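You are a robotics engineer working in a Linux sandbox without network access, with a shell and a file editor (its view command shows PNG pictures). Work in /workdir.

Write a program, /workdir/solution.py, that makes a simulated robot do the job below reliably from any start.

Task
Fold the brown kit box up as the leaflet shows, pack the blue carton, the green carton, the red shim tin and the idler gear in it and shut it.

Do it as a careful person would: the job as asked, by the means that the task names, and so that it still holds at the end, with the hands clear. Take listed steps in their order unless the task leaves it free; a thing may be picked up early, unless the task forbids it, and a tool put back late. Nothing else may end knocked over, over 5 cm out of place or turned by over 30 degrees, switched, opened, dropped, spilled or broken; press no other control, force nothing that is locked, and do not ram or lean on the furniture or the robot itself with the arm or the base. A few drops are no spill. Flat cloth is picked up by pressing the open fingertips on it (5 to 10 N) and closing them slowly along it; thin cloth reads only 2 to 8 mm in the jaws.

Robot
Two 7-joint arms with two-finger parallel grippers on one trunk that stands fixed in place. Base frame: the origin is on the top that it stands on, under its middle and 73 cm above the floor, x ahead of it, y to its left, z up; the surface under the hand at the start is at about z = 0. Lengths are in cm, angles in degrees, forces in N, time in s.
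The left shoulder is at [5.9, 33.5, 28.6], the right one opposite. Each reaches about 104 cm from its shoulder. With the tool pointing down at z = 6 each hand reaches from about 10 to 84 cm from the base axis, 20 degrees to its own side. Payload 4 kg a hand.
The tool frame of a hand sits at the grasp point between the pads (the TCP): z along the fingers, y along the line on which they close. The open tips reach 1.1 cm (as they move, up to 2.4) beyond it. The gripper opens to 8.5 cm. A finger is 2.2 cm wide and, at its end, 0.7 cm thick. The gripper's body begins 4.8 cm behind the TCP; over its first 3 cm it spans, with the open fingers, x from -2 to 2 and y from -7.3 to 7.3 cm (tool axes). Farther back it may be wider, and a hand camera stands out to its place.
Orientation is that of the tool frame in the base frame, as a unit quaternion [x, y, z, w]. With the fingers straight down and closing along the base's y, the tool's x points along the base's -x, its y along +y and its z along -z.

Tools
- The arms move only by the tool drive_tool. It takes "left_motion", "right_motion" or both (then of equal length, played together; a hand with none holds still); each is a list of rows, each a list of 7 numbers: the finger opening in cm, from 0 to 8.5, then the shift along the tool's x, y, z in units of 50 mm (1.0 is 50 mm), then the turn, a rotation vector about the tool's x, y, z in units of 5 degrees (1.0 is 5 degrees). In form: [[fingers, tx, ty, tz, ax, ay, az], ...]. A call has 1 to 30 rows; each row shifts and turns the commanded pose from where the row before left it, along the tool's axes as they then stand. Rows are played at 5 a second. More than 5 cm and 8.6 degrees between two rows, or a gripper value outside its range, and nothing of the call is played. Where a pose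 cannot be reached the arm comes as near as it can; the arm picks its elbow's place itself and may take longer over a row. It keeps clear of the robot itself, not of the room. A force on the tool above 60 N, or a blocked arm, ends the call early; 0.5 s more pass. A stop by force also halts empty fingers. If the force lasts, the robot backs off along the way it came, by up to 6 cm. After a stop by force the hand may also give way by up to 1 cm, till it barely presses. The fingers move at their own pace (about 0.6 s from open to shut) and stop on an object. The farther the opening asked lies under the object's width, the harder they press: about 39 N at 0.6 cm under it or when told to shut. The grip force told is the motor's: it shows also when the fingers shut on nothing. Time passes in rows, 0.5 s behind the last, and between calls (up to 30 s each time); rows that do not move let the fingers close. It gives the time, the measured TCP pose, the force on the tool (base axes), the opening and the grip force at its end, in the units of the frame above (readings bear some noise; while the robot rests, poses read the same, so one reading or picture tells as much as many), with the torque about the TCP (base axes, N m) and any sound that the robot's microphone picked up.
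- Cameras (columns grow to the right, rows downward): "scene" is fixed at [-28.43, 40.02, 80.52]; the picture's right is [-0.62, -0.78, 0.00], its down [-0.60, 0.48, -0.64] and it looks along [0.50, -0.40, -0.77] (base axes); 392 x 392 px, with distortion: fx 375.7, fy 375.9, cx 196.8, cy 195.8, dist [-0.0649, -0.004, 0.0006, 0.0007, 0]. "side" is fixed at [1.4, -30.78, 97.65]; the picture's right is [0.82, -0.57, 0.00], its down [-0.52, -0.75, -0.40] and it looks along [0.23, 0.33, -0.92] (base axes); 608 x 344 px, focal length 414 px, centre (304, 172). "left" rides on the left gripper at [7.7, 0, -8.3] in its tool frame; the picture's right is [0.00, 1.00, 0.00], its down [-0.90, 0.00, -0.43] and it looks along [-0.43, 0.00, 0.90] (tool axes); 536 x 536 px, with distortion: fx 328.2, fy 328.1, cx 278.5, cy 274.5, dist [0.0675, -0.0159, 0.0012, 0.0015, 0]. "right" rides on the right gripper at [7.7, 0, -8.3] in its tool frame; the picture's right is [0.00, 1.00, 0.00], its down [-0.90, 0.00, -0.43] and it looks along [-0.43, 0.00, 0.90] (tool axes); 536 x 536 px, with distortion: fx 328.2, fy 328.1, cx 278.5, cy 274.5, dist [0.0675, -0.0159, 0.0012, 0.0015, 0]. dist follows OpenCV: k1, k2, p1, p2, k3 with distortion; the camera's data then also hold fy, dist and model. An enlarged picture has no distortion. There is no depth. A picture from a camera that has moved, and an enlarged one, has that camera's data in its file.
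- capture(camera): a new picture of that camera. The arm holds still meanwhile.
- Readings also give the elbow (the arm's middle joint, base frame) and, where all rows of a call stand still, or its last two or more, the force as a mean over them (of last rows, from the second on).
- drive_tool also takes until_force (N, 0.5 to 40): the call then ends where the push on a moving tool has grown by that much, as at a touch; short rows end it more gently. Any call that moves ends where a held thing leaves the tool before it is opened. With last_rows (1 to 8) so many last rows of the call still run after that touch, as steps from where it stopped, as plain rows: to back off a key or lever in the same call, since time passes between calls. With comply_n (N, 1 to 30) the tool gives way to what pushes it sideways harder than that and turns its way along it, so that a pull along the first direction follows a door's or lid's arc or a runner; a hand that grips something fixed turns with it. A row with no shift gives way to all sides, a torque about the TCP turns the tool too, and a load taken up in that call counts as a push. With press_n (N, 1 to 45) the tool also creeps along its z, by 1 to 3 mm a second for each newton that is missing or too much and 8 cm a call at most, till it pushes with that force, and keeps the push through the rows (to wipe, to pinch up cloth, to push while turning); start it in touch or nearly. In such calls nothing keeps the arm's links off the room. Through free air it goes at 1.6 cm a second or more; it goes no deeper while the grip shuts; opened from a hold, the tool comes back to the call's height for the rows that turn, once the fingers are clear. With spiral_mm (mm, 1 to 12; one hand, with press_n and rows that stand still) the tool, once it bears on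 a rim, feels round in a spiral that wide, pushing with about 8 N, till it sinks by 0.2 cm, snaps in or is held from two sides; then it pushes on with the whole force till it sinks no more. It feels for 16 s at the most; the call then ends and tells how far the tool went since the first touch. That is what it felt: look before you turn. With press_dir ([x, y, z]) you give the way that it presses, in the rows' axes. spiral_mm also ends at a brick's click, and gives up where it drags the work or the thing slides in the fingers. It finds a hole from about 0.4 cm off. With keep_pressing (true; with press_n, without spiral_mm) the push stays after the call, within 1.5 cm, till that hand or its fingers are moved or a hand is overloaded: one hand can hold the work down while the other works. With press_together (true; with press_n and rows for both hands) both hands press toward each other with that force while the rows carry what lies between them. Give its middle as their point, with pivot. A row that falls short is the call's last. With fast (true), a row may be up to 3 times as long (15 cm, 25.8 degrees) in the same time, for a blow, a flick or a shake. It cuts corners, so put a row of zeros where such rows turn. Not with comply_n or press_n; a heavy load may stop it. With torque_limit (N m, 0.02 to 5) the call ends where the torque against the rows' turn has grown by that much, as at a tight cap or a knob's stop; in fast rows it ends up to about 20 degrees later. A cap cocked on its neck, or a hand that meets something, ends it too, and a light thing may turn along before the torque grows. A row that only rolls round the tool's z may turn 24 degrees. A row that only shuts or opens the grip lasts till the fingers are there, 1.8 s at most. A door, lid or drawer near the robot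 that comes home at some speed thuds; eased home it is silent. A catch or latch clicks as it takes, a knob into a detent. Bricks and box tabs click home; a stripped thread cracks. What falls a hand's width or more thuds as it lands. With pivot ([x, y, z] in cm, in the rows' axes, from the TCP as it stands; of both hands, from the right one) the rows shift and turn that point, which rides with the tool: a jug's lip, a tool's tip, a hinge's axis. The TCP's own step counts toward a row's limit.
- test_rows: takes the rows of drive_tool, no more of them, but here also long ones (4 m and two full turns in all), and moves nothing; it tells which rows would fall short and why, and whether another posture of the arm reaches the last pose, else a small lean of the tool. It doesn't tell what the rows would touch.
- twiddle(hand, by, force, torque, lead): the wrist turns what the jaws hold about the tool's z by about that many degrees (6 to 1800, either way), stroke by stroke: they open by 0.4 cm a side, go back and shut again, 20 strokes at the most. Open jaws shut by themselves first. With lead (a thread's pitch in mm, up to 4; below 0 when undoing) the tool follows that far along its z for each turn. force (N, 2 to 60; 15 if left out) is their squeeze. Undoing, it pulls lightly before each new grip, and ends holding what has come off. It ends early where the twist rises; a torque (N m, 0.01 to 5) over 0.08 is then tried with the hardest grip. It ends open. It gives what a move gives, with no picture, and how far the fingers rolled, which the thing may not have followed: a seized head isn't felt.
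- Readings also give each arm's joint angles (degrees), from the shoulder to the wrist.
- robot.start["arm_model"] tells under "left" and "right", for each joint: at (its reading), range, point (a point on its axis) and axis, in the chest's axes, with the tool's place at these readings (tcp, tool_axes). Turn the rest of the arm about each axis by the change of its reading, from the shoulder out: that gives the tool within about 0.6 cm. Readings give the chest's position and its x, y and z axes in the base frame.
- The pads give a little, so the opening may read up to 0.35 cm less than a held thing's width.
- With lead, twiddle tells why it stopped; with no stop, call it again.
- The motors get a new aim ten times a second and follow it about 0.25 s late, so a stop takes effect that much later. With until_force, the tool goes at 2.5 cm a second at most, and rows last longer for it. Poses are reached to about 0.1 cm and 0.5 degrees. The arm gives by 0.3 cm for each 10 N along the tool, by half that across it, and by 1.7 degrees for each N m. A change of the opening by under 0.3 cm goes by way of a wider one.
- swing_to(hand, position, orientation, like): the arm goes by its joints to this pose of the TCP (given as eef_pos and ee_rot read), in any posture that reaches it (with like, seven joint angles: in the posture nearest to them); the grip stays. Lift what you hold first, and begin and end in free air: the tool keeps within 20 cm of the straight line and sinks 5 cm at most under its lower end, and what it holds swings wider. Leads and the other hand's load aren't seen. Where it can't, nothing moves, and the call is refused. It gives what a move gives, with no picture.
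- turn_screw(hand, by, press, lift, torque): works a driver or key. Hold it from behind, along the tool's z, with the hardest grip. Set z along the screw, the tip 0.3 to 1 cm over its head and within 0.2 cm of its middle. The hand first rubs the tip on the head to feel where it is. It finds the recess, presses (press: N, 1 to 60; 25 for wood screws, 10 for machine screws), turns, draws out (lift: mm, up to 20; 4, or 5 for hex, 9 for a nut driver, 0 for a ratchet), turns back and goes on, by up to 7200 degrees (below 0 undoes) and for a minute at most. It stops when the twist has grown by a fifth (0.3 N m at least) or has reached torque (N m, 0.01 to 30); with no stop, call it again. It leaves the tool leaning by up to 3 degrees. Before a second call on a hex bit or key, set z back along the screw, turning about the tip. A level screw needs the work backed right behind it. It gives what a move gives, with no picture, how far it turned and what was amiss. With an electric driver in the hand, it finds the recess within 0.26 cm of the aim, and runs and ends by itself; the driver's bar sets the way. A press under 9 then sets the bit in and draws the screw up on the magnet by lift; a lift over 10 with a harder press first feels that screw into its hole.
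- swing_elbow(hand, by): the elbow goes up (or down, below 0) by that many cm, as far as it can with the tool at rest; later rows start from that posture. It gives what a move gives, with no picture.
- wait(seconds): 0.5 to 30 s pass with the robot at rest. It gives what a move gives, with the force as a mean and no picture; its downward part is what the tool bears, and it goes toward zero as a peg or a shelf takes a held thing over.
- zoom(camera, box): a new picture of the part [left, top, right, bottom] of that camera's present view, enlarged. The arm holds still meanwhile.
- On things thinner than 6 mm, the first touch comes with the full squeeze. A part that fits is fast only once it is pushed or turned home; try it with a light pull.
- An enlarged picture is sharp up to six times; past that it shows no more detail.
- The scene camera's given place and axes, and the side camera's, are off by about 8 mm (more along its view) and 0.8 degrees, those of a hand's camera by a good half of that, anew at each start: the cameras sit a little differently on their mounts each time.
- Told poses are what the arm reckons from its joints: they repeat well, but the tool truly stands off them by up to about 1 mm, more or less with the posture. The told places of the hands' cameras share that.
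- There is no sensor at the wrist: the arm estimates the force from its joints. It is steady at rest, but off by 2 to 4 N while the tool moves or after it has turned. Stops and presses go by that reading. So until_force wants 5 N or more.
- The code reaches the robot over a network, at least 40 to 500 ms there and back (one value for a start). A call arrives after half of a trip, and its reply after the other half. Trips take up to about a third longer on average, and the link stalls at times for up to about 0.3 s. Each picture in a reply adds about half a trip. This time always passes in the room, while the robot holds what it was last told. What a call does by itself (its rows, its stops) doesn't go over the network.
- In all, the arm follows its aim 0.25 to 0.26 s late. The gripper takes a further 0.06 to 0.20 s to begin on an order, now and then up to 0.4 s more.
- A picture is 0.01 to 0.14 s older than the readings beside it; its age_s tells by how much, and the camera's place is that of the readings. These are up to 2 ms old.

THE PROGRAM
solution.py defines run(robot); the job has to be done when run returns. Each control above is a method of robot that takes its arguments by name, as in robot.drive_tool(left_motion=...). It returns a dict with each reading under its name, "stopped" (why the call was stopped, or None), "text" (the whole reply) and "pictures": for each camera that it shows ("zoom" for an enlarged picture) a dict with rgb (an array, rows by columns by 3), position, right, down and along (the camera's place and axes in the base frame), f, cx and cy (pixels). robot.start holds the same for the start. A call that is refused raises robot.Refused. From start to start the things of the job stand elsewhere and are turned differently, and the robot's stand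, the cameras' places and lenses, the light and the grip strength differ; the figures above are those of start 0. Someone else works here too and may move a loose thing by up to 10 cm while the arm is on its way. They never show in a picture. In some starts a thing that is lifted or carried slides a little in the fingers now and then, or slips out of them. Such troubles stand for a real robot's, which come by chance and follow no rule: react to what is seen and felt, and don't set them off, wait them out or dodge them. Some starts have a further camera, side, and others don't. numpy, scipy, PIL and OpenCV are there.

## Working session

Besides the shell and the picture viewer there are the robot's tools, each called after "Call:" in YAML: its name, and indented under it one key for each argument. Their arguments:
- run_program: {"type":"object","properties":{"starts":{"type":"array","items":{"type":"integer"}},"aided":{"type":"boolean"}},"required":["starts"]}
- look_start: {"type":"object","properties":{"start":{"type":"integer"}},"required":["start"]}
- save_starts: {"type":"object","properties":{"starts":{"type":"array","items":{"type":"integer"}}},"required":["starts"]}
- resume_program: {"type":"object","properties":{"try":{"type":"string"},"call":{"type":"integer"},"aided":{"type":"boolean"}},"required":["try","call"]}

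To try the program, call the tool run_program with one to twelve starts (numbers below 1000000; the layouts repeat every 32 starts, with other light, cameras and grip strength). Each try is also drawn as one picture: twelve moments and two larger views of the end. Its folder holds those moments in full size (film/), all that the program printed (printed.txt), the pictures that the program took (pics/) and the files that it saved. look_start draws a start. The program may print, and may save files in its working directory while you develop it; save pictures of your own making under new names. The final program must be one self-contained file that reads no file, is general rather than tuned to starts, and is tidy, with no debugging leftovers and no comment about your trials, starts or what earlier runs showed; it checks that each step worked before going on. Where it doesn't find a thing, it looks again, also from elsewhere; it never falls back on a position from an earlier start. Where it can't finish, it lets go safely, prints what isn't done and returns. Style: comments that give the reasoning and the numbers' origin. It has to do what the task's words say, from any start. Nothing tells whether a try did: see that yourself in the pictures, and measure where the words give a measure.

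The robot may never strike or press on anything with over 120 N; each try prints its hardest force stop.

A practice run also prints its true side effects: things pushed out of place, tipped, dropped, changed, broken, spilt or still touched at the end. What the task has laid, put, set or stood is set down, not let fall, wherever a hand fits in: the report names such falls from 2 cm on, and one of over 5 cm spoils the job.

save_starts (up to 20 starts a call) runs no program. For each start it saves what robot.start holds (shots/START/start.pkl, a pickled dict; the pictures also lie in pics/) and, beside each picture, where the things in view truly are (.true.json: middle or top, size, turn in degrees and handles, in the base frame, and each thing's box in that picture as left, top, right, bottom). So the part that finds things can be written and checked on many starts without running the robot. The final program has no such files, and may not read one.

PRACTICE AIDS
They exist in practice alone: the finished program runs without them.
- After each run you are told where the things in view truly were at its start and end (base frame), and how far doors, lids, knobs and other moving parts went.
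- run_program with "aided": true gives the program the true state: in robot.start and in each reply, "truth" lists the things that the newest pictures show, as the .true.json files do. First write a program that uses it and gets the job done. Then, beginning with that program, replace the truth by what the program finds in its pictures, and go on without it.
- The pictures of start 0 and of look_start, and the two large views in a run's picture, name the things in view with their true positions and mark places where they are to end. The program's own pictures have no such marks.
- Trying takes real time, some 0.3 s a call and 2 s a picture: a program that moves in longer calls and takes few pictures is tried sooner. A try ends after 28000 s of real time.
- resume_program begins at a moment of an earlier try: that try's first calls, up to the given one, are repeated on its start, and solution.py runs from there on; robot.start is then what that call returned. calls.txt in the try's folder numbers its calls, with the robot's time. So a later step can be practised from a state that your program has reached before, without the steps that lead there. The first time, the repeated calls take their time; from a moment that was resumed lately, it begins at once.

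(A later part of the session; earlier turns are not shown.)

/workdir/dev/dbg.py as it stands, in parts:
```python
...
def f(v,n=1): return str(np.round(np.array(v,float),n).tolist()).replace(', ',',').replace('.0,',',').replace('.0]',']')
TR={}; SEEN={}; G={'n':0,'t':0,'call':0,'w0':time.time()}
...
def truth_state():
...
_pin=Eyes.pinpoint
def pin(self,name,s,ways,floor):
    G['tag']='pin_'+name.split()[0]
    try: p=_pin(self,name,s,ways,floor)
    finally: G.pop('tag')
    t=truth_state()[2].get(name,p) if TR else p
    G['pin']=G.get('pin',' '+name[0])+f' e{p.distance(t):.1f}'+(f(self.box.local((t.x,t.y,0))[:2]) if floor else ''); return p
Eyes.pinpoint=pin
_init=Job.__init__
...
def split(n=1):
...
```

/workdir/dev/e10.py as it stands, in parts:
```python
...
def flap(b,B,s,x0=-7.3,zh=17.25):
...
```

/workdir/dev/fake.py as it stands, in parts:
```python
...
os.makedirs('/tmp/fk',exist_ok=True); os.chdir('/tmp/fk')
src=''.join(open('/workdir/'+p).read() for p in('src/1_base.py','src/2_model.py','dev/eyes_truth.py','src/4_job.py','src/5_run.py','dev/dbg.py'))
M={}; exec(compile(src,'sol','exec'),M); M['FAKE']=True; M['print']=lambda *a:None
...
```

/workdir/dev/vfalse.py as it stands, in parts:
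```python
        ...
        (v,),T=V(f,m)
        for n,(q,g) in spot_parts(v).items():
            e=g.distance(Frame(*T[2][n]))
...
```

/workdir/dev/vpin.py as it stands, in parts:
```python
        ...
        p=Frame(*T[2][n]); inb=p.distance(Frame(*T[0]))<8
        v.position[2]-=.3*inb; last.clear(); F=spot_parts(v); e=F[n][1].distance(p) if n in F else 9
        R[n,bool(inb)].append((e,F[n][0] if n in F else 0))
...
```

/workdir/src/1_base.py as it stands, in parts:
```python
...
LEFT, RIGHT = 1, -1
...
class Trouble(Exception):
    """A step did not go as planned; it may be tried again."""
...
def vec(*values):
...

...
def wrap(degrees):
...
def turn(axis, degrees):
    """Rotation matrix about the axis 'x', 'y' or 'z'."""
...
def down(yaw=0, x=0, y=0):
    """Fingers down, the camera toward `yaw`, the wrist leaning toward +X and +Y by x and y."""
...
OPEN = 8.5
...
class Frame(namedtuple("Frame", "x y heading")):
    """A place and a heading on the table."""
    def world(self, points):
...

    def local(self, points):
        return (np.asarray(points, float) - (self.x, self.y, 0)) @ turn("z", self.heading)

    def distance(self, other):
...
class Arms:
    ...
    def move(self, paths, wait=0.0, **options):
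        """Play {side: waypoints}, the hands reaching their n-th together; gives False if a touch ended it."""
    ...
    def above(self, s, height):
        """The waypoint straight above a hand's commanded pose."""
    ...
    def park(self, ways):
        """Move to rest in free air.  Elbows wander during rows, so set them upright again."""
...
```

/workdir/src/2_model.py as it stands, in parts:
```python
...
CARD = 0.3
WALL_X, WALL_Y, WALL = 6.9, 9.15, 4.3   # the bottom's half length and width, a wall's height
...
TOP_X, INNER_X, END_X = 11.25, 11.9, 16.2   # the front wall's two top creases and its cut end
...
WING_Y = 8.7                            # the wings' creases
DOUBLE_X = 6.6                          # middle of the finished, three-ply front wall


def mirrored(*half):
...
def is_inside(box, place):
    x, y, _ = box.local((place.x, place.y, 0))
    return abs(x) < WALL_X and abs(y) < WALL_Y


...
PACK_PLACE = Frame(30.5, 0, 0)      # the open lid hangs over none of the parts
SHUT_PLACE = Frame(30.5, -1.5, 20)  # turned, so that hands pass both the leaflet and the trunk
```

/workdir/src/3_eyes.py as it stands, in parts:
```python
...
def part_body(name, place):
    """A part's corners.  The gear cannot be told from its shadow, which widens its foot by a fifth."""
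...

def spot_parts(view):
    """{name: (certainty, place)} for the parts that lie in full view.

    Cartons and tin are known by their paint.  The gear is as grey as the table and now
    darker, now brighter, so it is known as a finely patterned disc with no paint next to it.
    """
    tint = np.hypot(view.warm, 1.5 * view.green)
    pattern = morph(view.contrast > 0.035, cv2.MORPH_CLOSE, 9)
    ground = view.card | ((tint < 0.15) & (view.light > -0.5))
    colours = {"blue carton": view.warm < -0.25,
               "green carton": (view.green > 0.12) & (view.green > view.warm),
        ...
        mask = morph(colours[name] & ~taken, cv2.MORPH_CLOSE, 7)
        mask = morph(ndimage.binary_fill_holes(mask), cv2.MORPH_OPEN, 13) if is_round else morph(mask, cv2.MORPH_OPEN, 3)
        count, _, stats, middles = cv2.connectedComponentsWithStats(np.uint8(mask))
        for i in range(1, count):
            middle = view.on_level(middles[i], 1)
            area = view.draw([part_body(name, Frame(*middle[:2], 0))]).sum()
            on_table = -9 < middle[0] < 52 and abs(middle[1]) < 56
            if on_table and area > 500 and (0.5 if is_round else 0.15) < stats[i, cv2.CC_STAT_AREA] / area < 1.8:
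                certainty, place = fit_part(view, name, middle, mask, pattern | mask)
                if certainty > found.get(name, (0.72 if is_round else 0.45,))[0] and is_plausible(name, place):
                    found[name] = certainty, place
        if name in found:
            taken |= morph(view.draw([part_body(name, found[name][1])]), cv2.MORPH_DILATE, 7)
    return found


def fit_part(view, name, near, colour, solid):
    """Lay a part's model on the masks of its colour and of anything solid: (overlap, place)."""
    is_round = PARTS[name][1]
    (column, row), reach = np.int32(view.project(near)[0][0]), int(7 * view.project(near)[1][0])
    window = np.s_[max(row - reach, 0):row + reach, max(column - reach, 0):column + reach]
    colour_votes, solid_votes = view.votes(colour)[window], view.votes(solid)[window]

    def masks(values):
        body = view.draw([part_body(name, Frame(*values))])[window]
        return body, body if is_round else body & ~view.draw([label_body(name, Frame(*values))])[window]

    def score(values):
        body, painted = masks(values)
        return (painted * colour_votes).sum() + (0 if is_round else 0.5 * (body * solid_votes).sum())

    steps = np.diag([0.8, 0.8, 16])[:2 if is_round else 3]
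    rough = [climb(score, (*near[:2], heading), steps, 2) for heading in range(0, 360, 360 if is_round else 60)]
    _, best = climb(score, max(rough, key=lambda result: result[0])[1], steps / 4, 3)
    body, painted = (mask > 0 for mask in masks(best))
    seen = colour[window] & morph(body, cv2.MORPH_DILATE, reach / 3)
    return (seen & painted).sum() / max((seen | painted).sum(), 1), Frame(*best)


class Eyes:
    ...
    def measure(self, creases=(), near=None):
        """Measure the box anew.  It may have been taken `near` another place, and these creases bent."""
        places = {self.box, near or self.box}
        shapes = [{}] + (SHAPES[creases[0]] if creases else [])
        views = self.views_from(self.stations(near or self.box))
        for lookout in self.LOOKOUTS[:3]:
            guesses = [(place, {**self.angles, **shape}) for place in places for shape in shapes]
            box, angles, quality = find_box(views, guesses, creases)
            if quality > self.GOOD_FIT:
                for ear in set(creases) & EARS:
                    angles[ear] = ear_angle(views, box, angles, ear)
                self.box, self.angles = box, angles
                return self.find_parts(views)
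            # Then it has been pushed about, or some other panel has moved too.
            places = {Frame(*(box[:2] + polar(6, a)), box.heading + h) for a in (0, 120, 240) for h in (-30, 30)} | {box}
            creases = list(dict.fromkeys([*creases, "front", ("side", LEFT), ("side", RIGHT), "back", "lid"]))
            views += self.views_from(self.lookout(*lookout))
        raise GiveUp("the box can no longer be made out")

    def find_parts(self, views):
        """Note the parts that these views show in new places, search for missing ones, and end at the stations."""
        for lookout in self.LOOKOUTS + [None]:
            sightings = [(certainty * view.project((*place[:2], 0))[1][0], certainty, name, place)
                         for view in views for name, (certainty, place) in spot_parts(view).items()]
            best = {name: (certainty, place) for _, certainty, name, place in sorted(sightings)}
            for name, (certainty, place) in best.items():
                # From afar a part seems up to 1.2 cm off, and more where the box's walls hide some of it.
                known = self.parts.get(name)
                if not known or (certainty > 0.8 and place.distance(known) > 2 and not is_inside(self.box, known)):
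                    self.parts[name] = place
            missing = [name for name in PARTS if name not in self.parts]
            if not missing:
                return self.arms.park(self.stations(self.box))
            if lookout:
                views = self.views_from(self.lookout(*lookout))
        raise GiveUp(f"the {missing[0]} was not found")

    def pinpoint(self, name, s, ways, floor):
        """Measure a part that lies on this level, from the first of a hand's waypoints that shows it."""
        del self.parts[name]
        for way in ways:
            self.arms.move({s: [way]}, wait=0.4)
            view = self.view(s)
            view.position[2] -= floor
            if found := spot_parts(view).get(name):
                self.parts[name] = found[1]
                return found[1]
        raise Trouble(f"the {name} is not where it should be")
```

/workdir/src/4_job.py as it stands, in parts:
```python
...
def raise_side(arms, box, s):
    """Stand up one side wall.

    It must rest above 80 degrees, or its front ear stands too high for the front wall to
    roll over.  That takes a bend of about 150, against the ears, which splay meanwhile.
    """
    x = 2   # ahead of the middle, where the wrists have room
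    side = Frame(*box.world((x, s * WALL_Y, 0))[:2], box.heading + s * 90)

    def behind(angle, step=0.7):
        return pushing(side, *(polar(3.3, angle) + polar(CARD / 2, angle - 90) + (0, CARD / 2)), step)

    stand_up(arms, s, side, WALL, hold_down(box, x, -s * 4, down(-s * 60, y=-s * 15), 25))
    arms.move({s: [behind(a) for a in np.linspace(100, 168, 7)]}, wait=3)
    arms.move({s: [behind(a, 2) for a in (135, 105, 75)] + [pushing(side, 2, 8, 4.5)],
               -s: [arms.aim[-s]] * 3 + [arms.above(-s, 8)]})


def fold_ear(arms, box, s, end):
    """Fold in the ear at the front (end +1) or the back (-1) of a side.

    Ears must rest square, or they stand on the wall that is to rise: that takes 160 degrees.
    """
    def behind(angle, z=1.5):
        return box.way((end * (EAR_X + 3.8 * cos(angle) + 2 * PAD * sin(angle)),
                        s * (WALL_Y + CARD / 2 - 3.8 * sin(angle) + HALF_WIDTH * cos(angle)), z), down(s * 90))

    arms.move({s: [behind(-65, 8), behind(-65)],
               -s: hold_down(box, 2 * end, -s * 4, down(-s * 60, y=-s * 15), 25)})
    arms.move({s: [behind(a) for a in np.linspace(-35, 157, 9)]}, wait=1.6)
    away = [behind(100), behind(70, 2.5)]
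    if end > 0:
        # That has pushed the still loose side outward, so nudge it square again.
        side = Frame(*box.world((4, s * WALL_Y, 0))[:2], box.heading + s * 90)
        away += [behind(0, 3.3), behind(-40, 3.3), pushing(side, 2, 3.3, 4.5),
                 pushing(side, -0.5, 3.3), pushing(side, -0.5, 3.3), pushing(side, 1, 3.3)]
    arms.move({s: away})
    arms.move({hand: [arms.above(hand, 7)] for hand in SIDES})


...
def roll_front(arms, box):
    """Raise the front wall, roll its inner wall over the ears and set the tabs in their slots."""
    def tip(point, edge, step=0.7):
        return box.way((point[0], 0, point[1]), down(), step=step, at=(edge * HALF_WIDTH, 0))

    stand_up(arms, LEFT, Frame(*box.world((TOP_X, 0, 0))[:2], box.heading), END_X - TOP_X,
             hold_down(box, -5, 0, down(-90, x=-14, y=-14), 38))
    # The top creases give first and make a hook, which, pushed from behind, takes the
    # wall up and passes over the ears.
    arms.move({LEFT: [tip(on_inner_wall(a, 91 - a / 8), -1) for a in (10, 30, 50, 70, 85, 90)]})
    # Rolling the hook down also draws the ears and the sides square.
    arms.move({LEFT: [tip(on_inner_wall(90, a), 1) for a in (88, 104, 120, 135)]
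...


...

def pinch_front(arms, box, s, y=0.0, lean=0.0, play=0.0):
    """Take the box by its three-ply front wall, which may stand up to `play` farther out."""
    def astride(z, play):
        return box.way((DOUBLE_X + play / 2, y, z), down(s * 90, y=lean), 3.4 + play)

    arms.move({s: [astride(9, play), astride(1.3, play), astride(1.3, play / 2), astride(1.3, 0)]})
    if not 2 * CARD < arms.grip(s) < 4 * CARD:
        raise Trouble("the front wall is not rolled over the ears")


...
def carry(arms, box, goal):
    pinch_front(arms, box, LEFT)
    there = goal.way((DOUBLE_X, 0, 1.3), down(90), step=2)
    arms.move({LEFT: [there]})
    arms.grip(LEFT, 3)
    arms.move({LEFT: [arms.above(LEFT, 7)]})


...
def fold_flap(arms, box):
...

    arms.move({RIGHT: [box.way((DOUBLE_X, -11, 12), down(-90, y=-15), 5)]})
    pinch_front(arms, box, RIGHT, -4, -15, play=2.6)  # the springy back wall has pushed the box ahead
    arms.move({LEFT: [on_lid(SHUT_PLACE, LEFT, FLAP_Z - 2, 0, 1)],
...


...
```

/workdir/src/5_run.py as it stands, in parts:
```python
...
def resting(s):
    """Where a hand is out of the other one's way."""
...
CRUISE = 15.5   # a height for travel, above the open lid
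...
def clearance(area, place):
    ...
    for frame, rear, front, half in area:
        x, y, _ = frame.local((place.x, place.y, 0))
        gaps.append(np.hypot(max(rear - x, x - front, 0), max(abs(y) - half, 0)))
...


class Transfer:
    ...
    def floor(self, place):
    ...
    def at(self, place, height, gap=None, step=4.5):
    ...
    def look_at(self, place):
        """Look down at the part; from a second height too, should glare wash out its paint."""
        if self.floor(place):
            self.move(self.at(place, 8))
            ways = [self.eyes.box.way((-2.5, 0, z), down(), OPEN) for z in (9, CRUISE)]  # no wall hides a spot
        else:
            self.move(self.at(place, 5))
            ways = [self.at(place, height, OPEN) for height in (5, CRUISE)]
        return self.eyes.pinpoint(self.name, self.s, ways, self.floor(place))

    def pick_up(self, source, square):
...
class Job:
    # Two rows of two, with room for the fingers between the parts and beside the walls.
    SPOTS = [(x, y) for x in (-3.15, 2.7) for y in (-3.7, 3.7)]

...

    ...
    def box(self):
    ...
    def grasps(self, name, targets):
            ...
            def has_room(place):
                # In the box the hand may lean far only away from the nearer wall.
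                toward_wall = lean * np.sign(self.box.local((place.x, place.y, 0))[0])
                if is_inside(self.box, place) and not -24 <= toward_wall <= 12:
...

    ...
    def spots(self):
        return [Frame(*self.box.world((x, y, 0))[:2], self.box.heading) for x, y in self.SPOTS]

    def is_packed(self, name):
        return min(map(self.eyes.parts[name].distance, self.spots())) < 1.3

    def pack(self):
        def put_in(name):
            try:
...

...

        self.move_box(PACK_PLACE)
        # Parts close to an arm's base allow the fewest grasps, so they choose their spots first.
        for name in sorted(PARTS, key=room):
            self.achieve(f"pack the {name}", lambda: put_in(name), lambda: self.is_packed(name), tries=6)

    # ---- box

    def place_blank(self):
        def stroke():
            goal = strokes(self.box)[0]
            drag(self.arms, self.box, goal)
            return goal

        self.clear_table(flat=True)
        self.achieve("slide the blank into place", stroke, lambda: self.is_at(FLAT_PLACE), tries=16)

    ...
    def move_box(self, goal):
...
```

View /workdir/v/a.png

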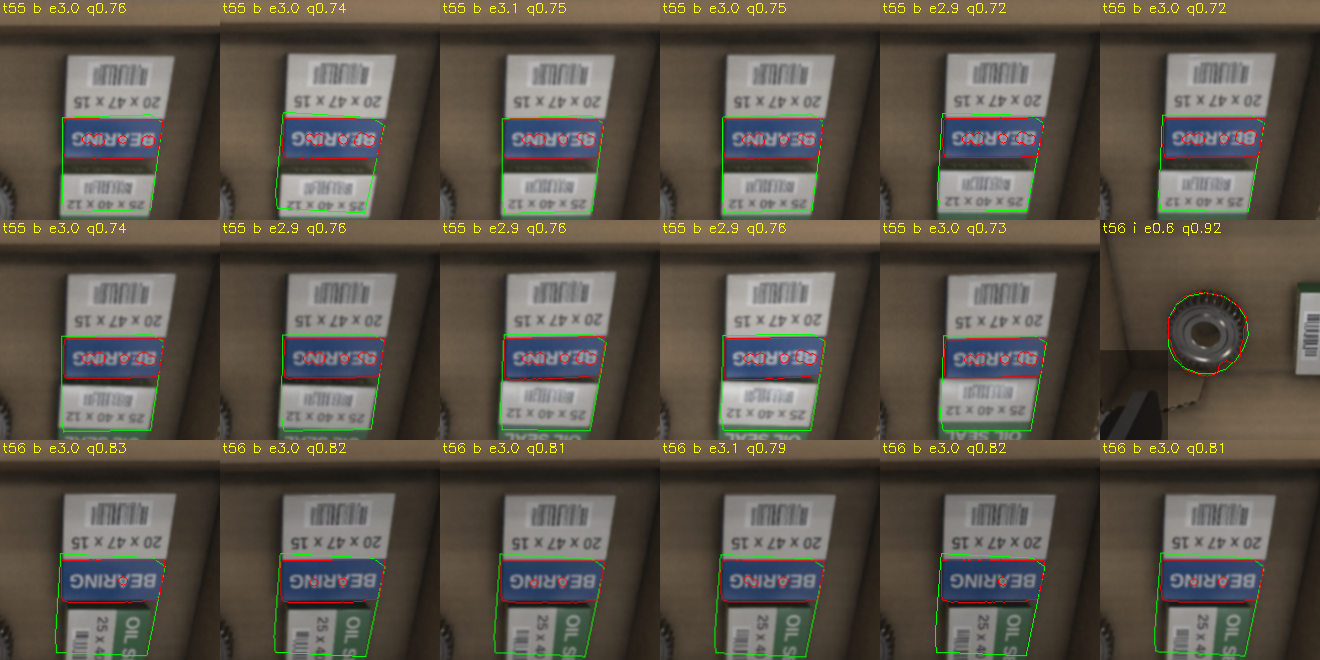

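```bash
cd /workdir && grep -E "^#2(6[0-9]|7[0-9]|8[0-9]|9[0-9])" runs/070_start58/v.txt | cut -c1-150; sed -n 264,269p runs/070_start58/calls.txt | cut -c1-200; grep -h carry runs/070_*/v.txt | awk 'NR%4==3' | cut -c1-100; cat runs/070_start58/printed.txt | tail -5
```

```text
#264 carry l[6.7,-0.1,1.5]F[-0,1,7]g3.65 [0.1,-0,-0.1] 
#265 carry l[7.1,-0.1,2]F[3,3,12]g0.95 [0.6,-0.1,0.9] 
#266 carry l[6.6,0.4,2]F[2,-1,13]g0.95 [0.5,-1.5,18.9] 
#267 carry l[6.7,0.4,2.1]F[1,1,4]g3.05 [0.4,-1.6,18.9] top=87
#268 carry l[6.3,0.9,8.4]F[1,1,1]g3.05 [0.4,-1.6,18.9] 
#274 shut_lid l[-17.8,0.2,8.3]F[-1,-1,3]g8.05 r[9.5,-10.1,10]F[1,-1,0] [0,-0,0.1] 
#275 shut_lid r[7.9,-4,3.1]F[4,-0,0] [-0.3,-0,-0.9] 
#276 shut_lid l[4.8,0.1,10.5]F[-3,1,2]g8.07 [-0.3,-0,-0.9] lid=48 flap=40
#277 shut_lid r[-7.9,-2,2.6]F[1,-2,0] [0.2,-0,0.1] back=91 lid=46
#278 shut_lid l[4.3,0,9.5]F[3,3,4]g3.73 [0.2,-0,0.1] lid=62 flap=51
#279 shut_lid l[4.2,0,8.2]F[6,3,4]g2.35 [0.2,-0,0.1] back=86 lid=73 flap=98
#280 shut_lid l[4.6,0,6.2]F[5,2,1]g2.35 [0.2,-0,0.1] lid=83 flap=102
#281 shut_lid l[4.7,0,6.3]F[5,1,0]g2.45 [0.2,-0,0.1] flap=92
#282 shut_lid l[5.8,0,6.3]F[-2,-1,2]g5.08 [0.7,0.1,1.1] 
#283 shut_lid l[6.2,0.1,5.1]F[2,1,2]g5.08 [0.7,0.1,1.1] lid=89 flap=89
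#284 shut_lid l[6,0.1,13]F[1,-2,-2]g5.05 r[-7.9,-2,10.7]F[2,-1,0] [0.7,0.1,1.1] 
#290 shut_lid l[7.3,0,6.3]F[1,-1,-1]g8.0 r[9.5,-10,10]F[3,-1,0] [0.1,-0.1,0.4] 
#291 shut_lid r[-8,-2.1,2.5]F[-0,-1,0] [0.5,-0.1,1.4] 
#292 shut_lid l[5.3,-0,6.6]F[2,-0,-2]g3.67 [0.5,0,1.4] 
#293 shut_lid l[4.5,-0,6.6]F[3,2,4]g2.33 [0.5,0,1.4] 
#294 shut_lid l[4.6,-0.1,6.4]F[1,1,5]g2.4 [0.5,0,1.4] 
#295 shut_lid l[4.6,-0,6.3]F[-1,-2,2]g2.33 [0.5,0,1.4] 
#296 shut_lid l[6,-0.1,6.3]F[-0,-1,2]g5.0 [0.5,0,1.4] 
#297 shut_lid l[6.2,-0,5.1]F[1,1,2]g5.05 [0.5,0,1.4] 
#298 shut_lid l[6.1,0,13]F[1,1,-2]g5.0 r[-7.9,-2,10.5]F[2,-1,0] [0.5,0,1.4] 
264 562.2 s drive_tool
265 563.6 s drive_tool
266 565.0 s drive_tool
267 567.5 s drive_tool
268 568.7 s drive_tool
269 571.4 s drive_tool
#79 carry l[15,-0.4,1.1]F[2,3,-1]g0.92 [8.4,-0.3,-0.2] 
#146 carry l[6.7,-0,0.9]F[1,0,1]g0.92 [0.1,0.1,-0.2] 
#237 carry l[6.4,-0.2,2.1]F[0,1,-1]g3.4 [0.1,0.1,-0.2] 
#249 carry l[6.2,0.7,1.3]F[-1,-0,0]g3.04 [-0,-1.4,19.8] 
#92 carry l[14.9,0.4,1.2]F[0,1,-1]g0.92 [8.3,-0.1,2] 
#159 carry l[6.8,0,1]F[2,1,-2]g0.96 [0.2,-0.1,0.8] 
#251 carry l[6.6,0.1,1.1]F[3,-1,-0]g3.45 [-0,-0.2,-0.1] 
#255 carry l[5.9,0.7,8.3]F[2,-0,-1]g3.0 [-0.3,-1.8,19.9] 
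#107 carry l[15.2,-0.3,1.2]F[-2,0,1]g3.03 [8.6,-0.4,0.7] 
#174 carry l[6.5,-0.6,1.1]F[-2,1,1]g0.96 [0.2,1.4,-19.6] 
#265 carry l[6.6,-0,1.1]F[3,0,-0]g0.93 [-0.1,-0,-0.3] 
#84 carry l[6.4,0.1,1.2]F[-1,3,1]g3.36 [0,0.1,-0.4] 
#88 carry l[15.3,0.3,8.2]F[-0,0,-1]g3.05 [8.6,-0,1.6] 
#155 carry l[6.7,-0.6,1.1]F[0,2,-0]g3.05 [0.5,1.5,-19.9] 
#245 carry l[6.4,0.9,1.2]F[1,-1,5]g0.95 [0.2,-1.3,19.3] 
#78 carry l[6.9,0.2,1.2]F[-2,3,1]g0.96 [0.2,-0,-0.6] 
#145 carry l[6.8,0,1]F[-0,2,-1]g3.43 [-0,0,0.3] back=41
#149 carry l[6.9,-0.6,8.1]F[-1,1,-2]g3.04 [0.7,1.7,-19.7] 
#239 carry l[6.2,0.7,1.3]F[-0,-2,-0]g3.04 [-0.1,-1.5,19.7] inner=96
#74 carry l[15.9,-1.2,1.1]F[-0,2,1]g0.96 [9.2,-1,-2.3] 
#142 carry l[6.6,0,1.1]F[3,4,1]g0.96 [-0,0,-0.5] 
#84 carry l[6.4,0.1,1.1]F[-2,-2,4]g3.39 [0,-0,-0.5] 
#88 carry l[15.3,-0.6,8.1]F[-2,-1,3]g3.0 [8.7,-0.8,0.5] 
#155 carry l[6.4,-0.5,1]F[-3,-2,4]g3.0 [0.1,1.4,-19.6] top=84
#106 carry l[14.5,0.5,1.2]F[-0,-1,-4]g0.95 [8,0.1,2.8] 
#173 carry l[6.5,0.1,1]F[1,-1,-5]g0.93 [-0.1,-0,-0] 
#264 carry l[6.7,-0.1,1.5]F[-0,1,7]g3.65 [0.1,-0,-0.1] 
#268 carry l[6.3,0.9,8.4]F[1,1,1]g3.05 [0.4,-1.6,18.9] 
```

```bash
cd /workdir && python3 - <<'E'
import re
def sub(path,a,b):
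    s=open(path).read(); assert s.count(a)==1,(path,a,s.count(a)); open(path,'w').write(s.replace(a,b))
e='src/3_eyes.py'
sub(e,'''def spot_parts(view):
    """{name: (certainty, place)} for the parts that lie in full view.
''','''def spot_parts(view, expected):
    """{name: (certainty, place)} for the parts that lie in full view, some of which are `expected` at a place.
''')
sub(e,"fit_part(view, name, middle, mask, pattern | mask)","fit_part(view, name, middle, mask, pattern | mask, expected.get(name))")
sub(e,"def fit_part(view, name, near, colour, solid):","def fit_part(view, name, near, colour, solid, expected):")
sub(e,'''    steps = np.diag([0.8, 0.8, 16])''','''    def likelihood(result):
        """With a neighbour beside a carton's band, its label might lie on either side: 3 cm apart."""
        return result[0] * (1 - 0.12 * min(expected.distance(Frame(*result[1])), 3) if expected else 1)

    steps = np.diag([0.8, 0.8, 16])''')
sub(e,"max(rough, key=lambda result: result[0])[1], steps / 4, 3)","max(rough, key=likelihood)[1], steps / 4, 3)")
sub(e,"in spot_parts(view).items()]","in spot_parts(view, self.parts).items()]")
sub(e,'''                self.box, self.angles = box, angles
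''','''                for name, part in self.parts.items():
                    if is_inside(self.box, part):
                        self.parts[name] = box.place(*self.box.relative(part))
                self.box, self.angles = box, angles
''')
s=open(e).read(); i=s.index("    def pinpoint(")
s=s[:i]+'''    def pinpoint(self, s, expected, ways, floor=0.0):
        """Measure parts near their `expected` places from a hand's waypoints, and forget those not seen.

        A second waypoint is used only if need be: where glare has washed out a part's paint.
        """
        self.parts = {name: place for name, place in self.parts.items() if name not in expected}
        for way in ways:
            if expected.keys() <= self.parts.keys():
                break
            self.arms.move({s: [way]}, wait=0.4)
            view = self.view(s)
            view.position[2] -= floor
            for name, (_, place) in spot_parts(view, expected).items():
                if name in expected:
                    self.parts.setdefault(name, place)

    def look_inside(self, s, expected):
        """Measure parts in the box, from where no wall hides any of its bottom."""
        self.pinpoint(s, expected, [self.box.way((-2.5, 0, z), down(), OPEN) for z in (9, 15)], CARD)


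'''
open(e,'w').write(s)

b='src/1_base.py'
sub(b,'''    def local(self, points):
        return (np.asarray(points, float) - (self.x, self.y, 0)) @ turn("z", self.heading)
''','''    def place(self, x, y, heading=0):
        """The frame that lies at this place and heading in this one."""
        return Frame(*self.world((x, y, 0))[:2], self.heading + heading)

    def relative(self, other):
        """Another frame as seen from this one."""
        x, y, _ = vec(other.x - self.x, other.y - self.y, 0) @ turn("z", self.heading)
        return Frame(x, y, wrap(other.heading - self.heading))
''')
m='src/2_model.py'
sub(m,"x, y, _ = box.local((place.x, place.y, 0))","x, y, _ = box.relative(place)")
sub(m,'''DOUBLE_X = 6.6                          # middle of the finished, three-ply front wall
''','''DOUBLE_X = 6.6                          # middle of the finished, three-ply front wall
TUCK_X = 5.7                            # the tucked flap comes down between here and that wall
''')
j='src/4_job.py'
sub(j,"Frame(*box.world((x, s * WALL_Y, 0))[:2], box.heading + s * 90)","box.place(x, s * WALL_Y, s * 90)")
sub(j,"Frame(*box.world((4, s * WALL_Y, 0))[:2], box.heading + s * 90)","box.place(4, s * WALL_Y, s * 90)")
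sub(j,"Frame(*box.world((TOP_X, 0, 0))[:2], box.heading)","box.place(TOP_X, 0)")
sub(j,'''def pinch_front(arms, box, s, y=0.0, lean=0.0, play=0.0):
    """Take the box by its three-ply front wall, which may stand up to `play` farther out."""
    def astride(z, play):
        return box.way((DOUBLE_X + play / 2, y, z), down(s * 90, y=lean), 3.4 + play)

    arms.move({s: [astride(9, play), astride(1.3, play), astride(1.3, play / 2), astride(1.3, 0)]})
''','''def pinch_front(arms, box, s, y=0.0, z=1.3, lean=0.0, play=0.0):
    """Take the box by its three-ply front wall, which may stand up to `play` farther out."""
    def astride(height, room):
        return box.way((DOUBLE_X + room / 2, y, height), down(s * 90, y=lean), 3.4 + room)

    arms.move({s: [astride(9, play), astride(z, play), astride(z, play / 2), astride(z, 0)]})
''')
sub(j,'''    pinch_front(arms, box, LEFT)
    there = goal.way((DOUBLE_X, 0, 1.3), down(90), step=2)
    arms.move({LEFT: [there]})
''','''    """Slide the box by its front wall, the fingertips above what may be packed."""
    pinch_front(arms, box, LEFT, z=2.9)
    arms.move({LEFT: [goal.way((DOUBLE_X, 0, 2.9), down(90), step=1)]})
''')
sub(j,"pinch_front(arms, box, RIGHT, -4, -15, play=2.6)","pinch_front(arms, box, RIGHT, y=-4, lean=-15, play=2.6)")
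r='src/5_run.py'
sub(r,"x, y, _ = frame.local((place.x, place.y, 0))","x, y, _ = frame.relative(place)")
sub(r,"self.box.local((place.x, place.y, 0))[0]","self.box.relative(place).x")
sub(r,"[Frame(*self.box.world((x, y, 0))[:2], self.box.heading) for x, y in self.SPOTS]","[self.box.place(*spot) for spot in self.SPOTS]")
sub(r,"(-3.15, 2.7)","(-3.2, 2.5)")
sub(r,'''        """Look down at the part; from a second height too, should glare wash out its paint."""
        if self.floor(place):
            self.move(self.at(place, 8))
            ways = [self.eyes.box.way((-2.5, 0, z), down(), OPEN) for z in (9, CRUISE)]  # no wall hides a spot
        else:
            self.move(self.at(place, 5))
            ways = [self.at(place, height, OPEN) for height in (5, CRUISE)]
        return self.eyes.pinpoint(self.name, self.s, ways, self.floor(place))
''','''        """Measure the part from right above."""
        if self.floor(place):
            self.move(self.at(place, 8))
            self.eyes.look_inside(self.s, {self.name: place})
        else:
            self.move(self.at(place, 5))
            self.eyes.pinpoint(self.s, {self.name: place}, [self.at(place, height, OPEN) for height in (5, CRUISE)])
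        if self.name not in self.eyes.parts:
            raise Trouble(f"the {self.name} is not where it should be")
        return self.eyes.parts[self.name]
''')
sub(r,'''        return min(map(self.eyes.parts[name].distance, self.spots())) < 1.3

    def pack(self):
''','''        """Whether a part lies on one of the spots, and so clear of the wings, and not under the flap."""
        part = self.eyes.parts[name]
        top = part_body(name, self.box.relative(part))
        return min(map(part.distance, self.spots())) < 1.3 and top[top[:, 2] > 0, 0].max() < TUCK_X

    def put_parts_in(self):
''')
sub(r,'''        self.move_box(PACK_PLACE)
        # Parts close''','''        # Parts close''')
sub(r,'''lambda: self.is_packed(name), tries=6)
''','''lambda: self.is_packed(name), tries=6)

    def pack(self):
        self.move_box(PACK_PLACE)
        self.put_parts_in()
        self.move_box(SHUT_PLACE)
        # A last look at all four before the lid hides them: they may have slid.
        self.arms.park({LEFT: self.box.way((0, 0, CRUISE), down(), OPEN), RIGHT: resting(RIGHT)})
        self.eyes.look_inside(LEFT, dict(self.eyes.parts))
        self.eyes.measure()
        self.put_parts_in()
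''')
d='dev/dbg.py'
s=open(d).read(); i=s.index("def pin(self"); k=s.index("Eyes.pinpoint=pin")
s=s[:i]+'''def pin(self,s,expected,ways,floor=0.):
    G['tag']='pin_'+(list(expected)[0].split()[0] if len(expected)==1 else 'all')
    try: _pin(self,s,expected,ways,floor)
    finally: G.pop('tag')
    for name in expected:
        p=self.parts.get(name)
        if not p: G['pin']=G.get('pin','')+f' {name[0]} MISS'; continue
        t=truth_state()[2].get(name,p) if TR else p
        G['pin']=G.get('pin','')+f' {name[0]} e{p.distance(t):.1f}'+(f(self.box.local((t.x,t.y,0))[:2]) if floor else '')
Frame.local=lambda self,points:(np.asarray(points, float) - (self.x, self.y, 0)) @ turn("z", self.heading)
'''+s[k:]
open(d,'w').write(s)
E
sed -i 's/F=spot_parts(v);/F=spot_parts(v,{n:Frame(p.x+np.random.randn()*.4,p.y+np.random.randn()*.4,0)});/; s/for f in sorted(glob.glob(d+.\/k\*pin\*.pkl.)):/for f in [f for f in sorted(glob.glob(d+"\/k*pin*.pkl")) if "all" not in f]:/' dev/vpin.py; sed -i 's/spot_parts(v)/spot_parts(v,{})/' dev/vfalse.py dev/verr.py; sed -i 's/ERR|LOWQ/ERR|MISS|LOWQ/' lgs; ./mk; python3 dev/vpin.py 'runs/070*'
```

```text
('blue carton', False) 10 miss 0 mean [0.16 0.86] max e 0.27 min q 0.74
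('blue carton', True) 28 miss 0 mean [0.17 0.84] max e 0.26 min q 0.72
('green carton', False) 10 miss 0 mean [0.1  0.95] max e 0.19 min q 0.91
('green carton', True) 8 miss 0 mean [0.13 0.79] max e 0.28 min q 0.62
('idler gear', False) 8 miss 0 mean [0.23 0.92] max e 0.39 min q 0.91
('idler gear', True) 8 miss 0 mean [0.31 0.91] max e 0.63 min q 0.87
('red shim tin', False) 6 miss 0 mean [0.13 0.96] max e 0.16 min q 0.95
('red shim tin', True) 6 miss 0 mean [0.14 0.96] max e 0.26 min q 0.95
```

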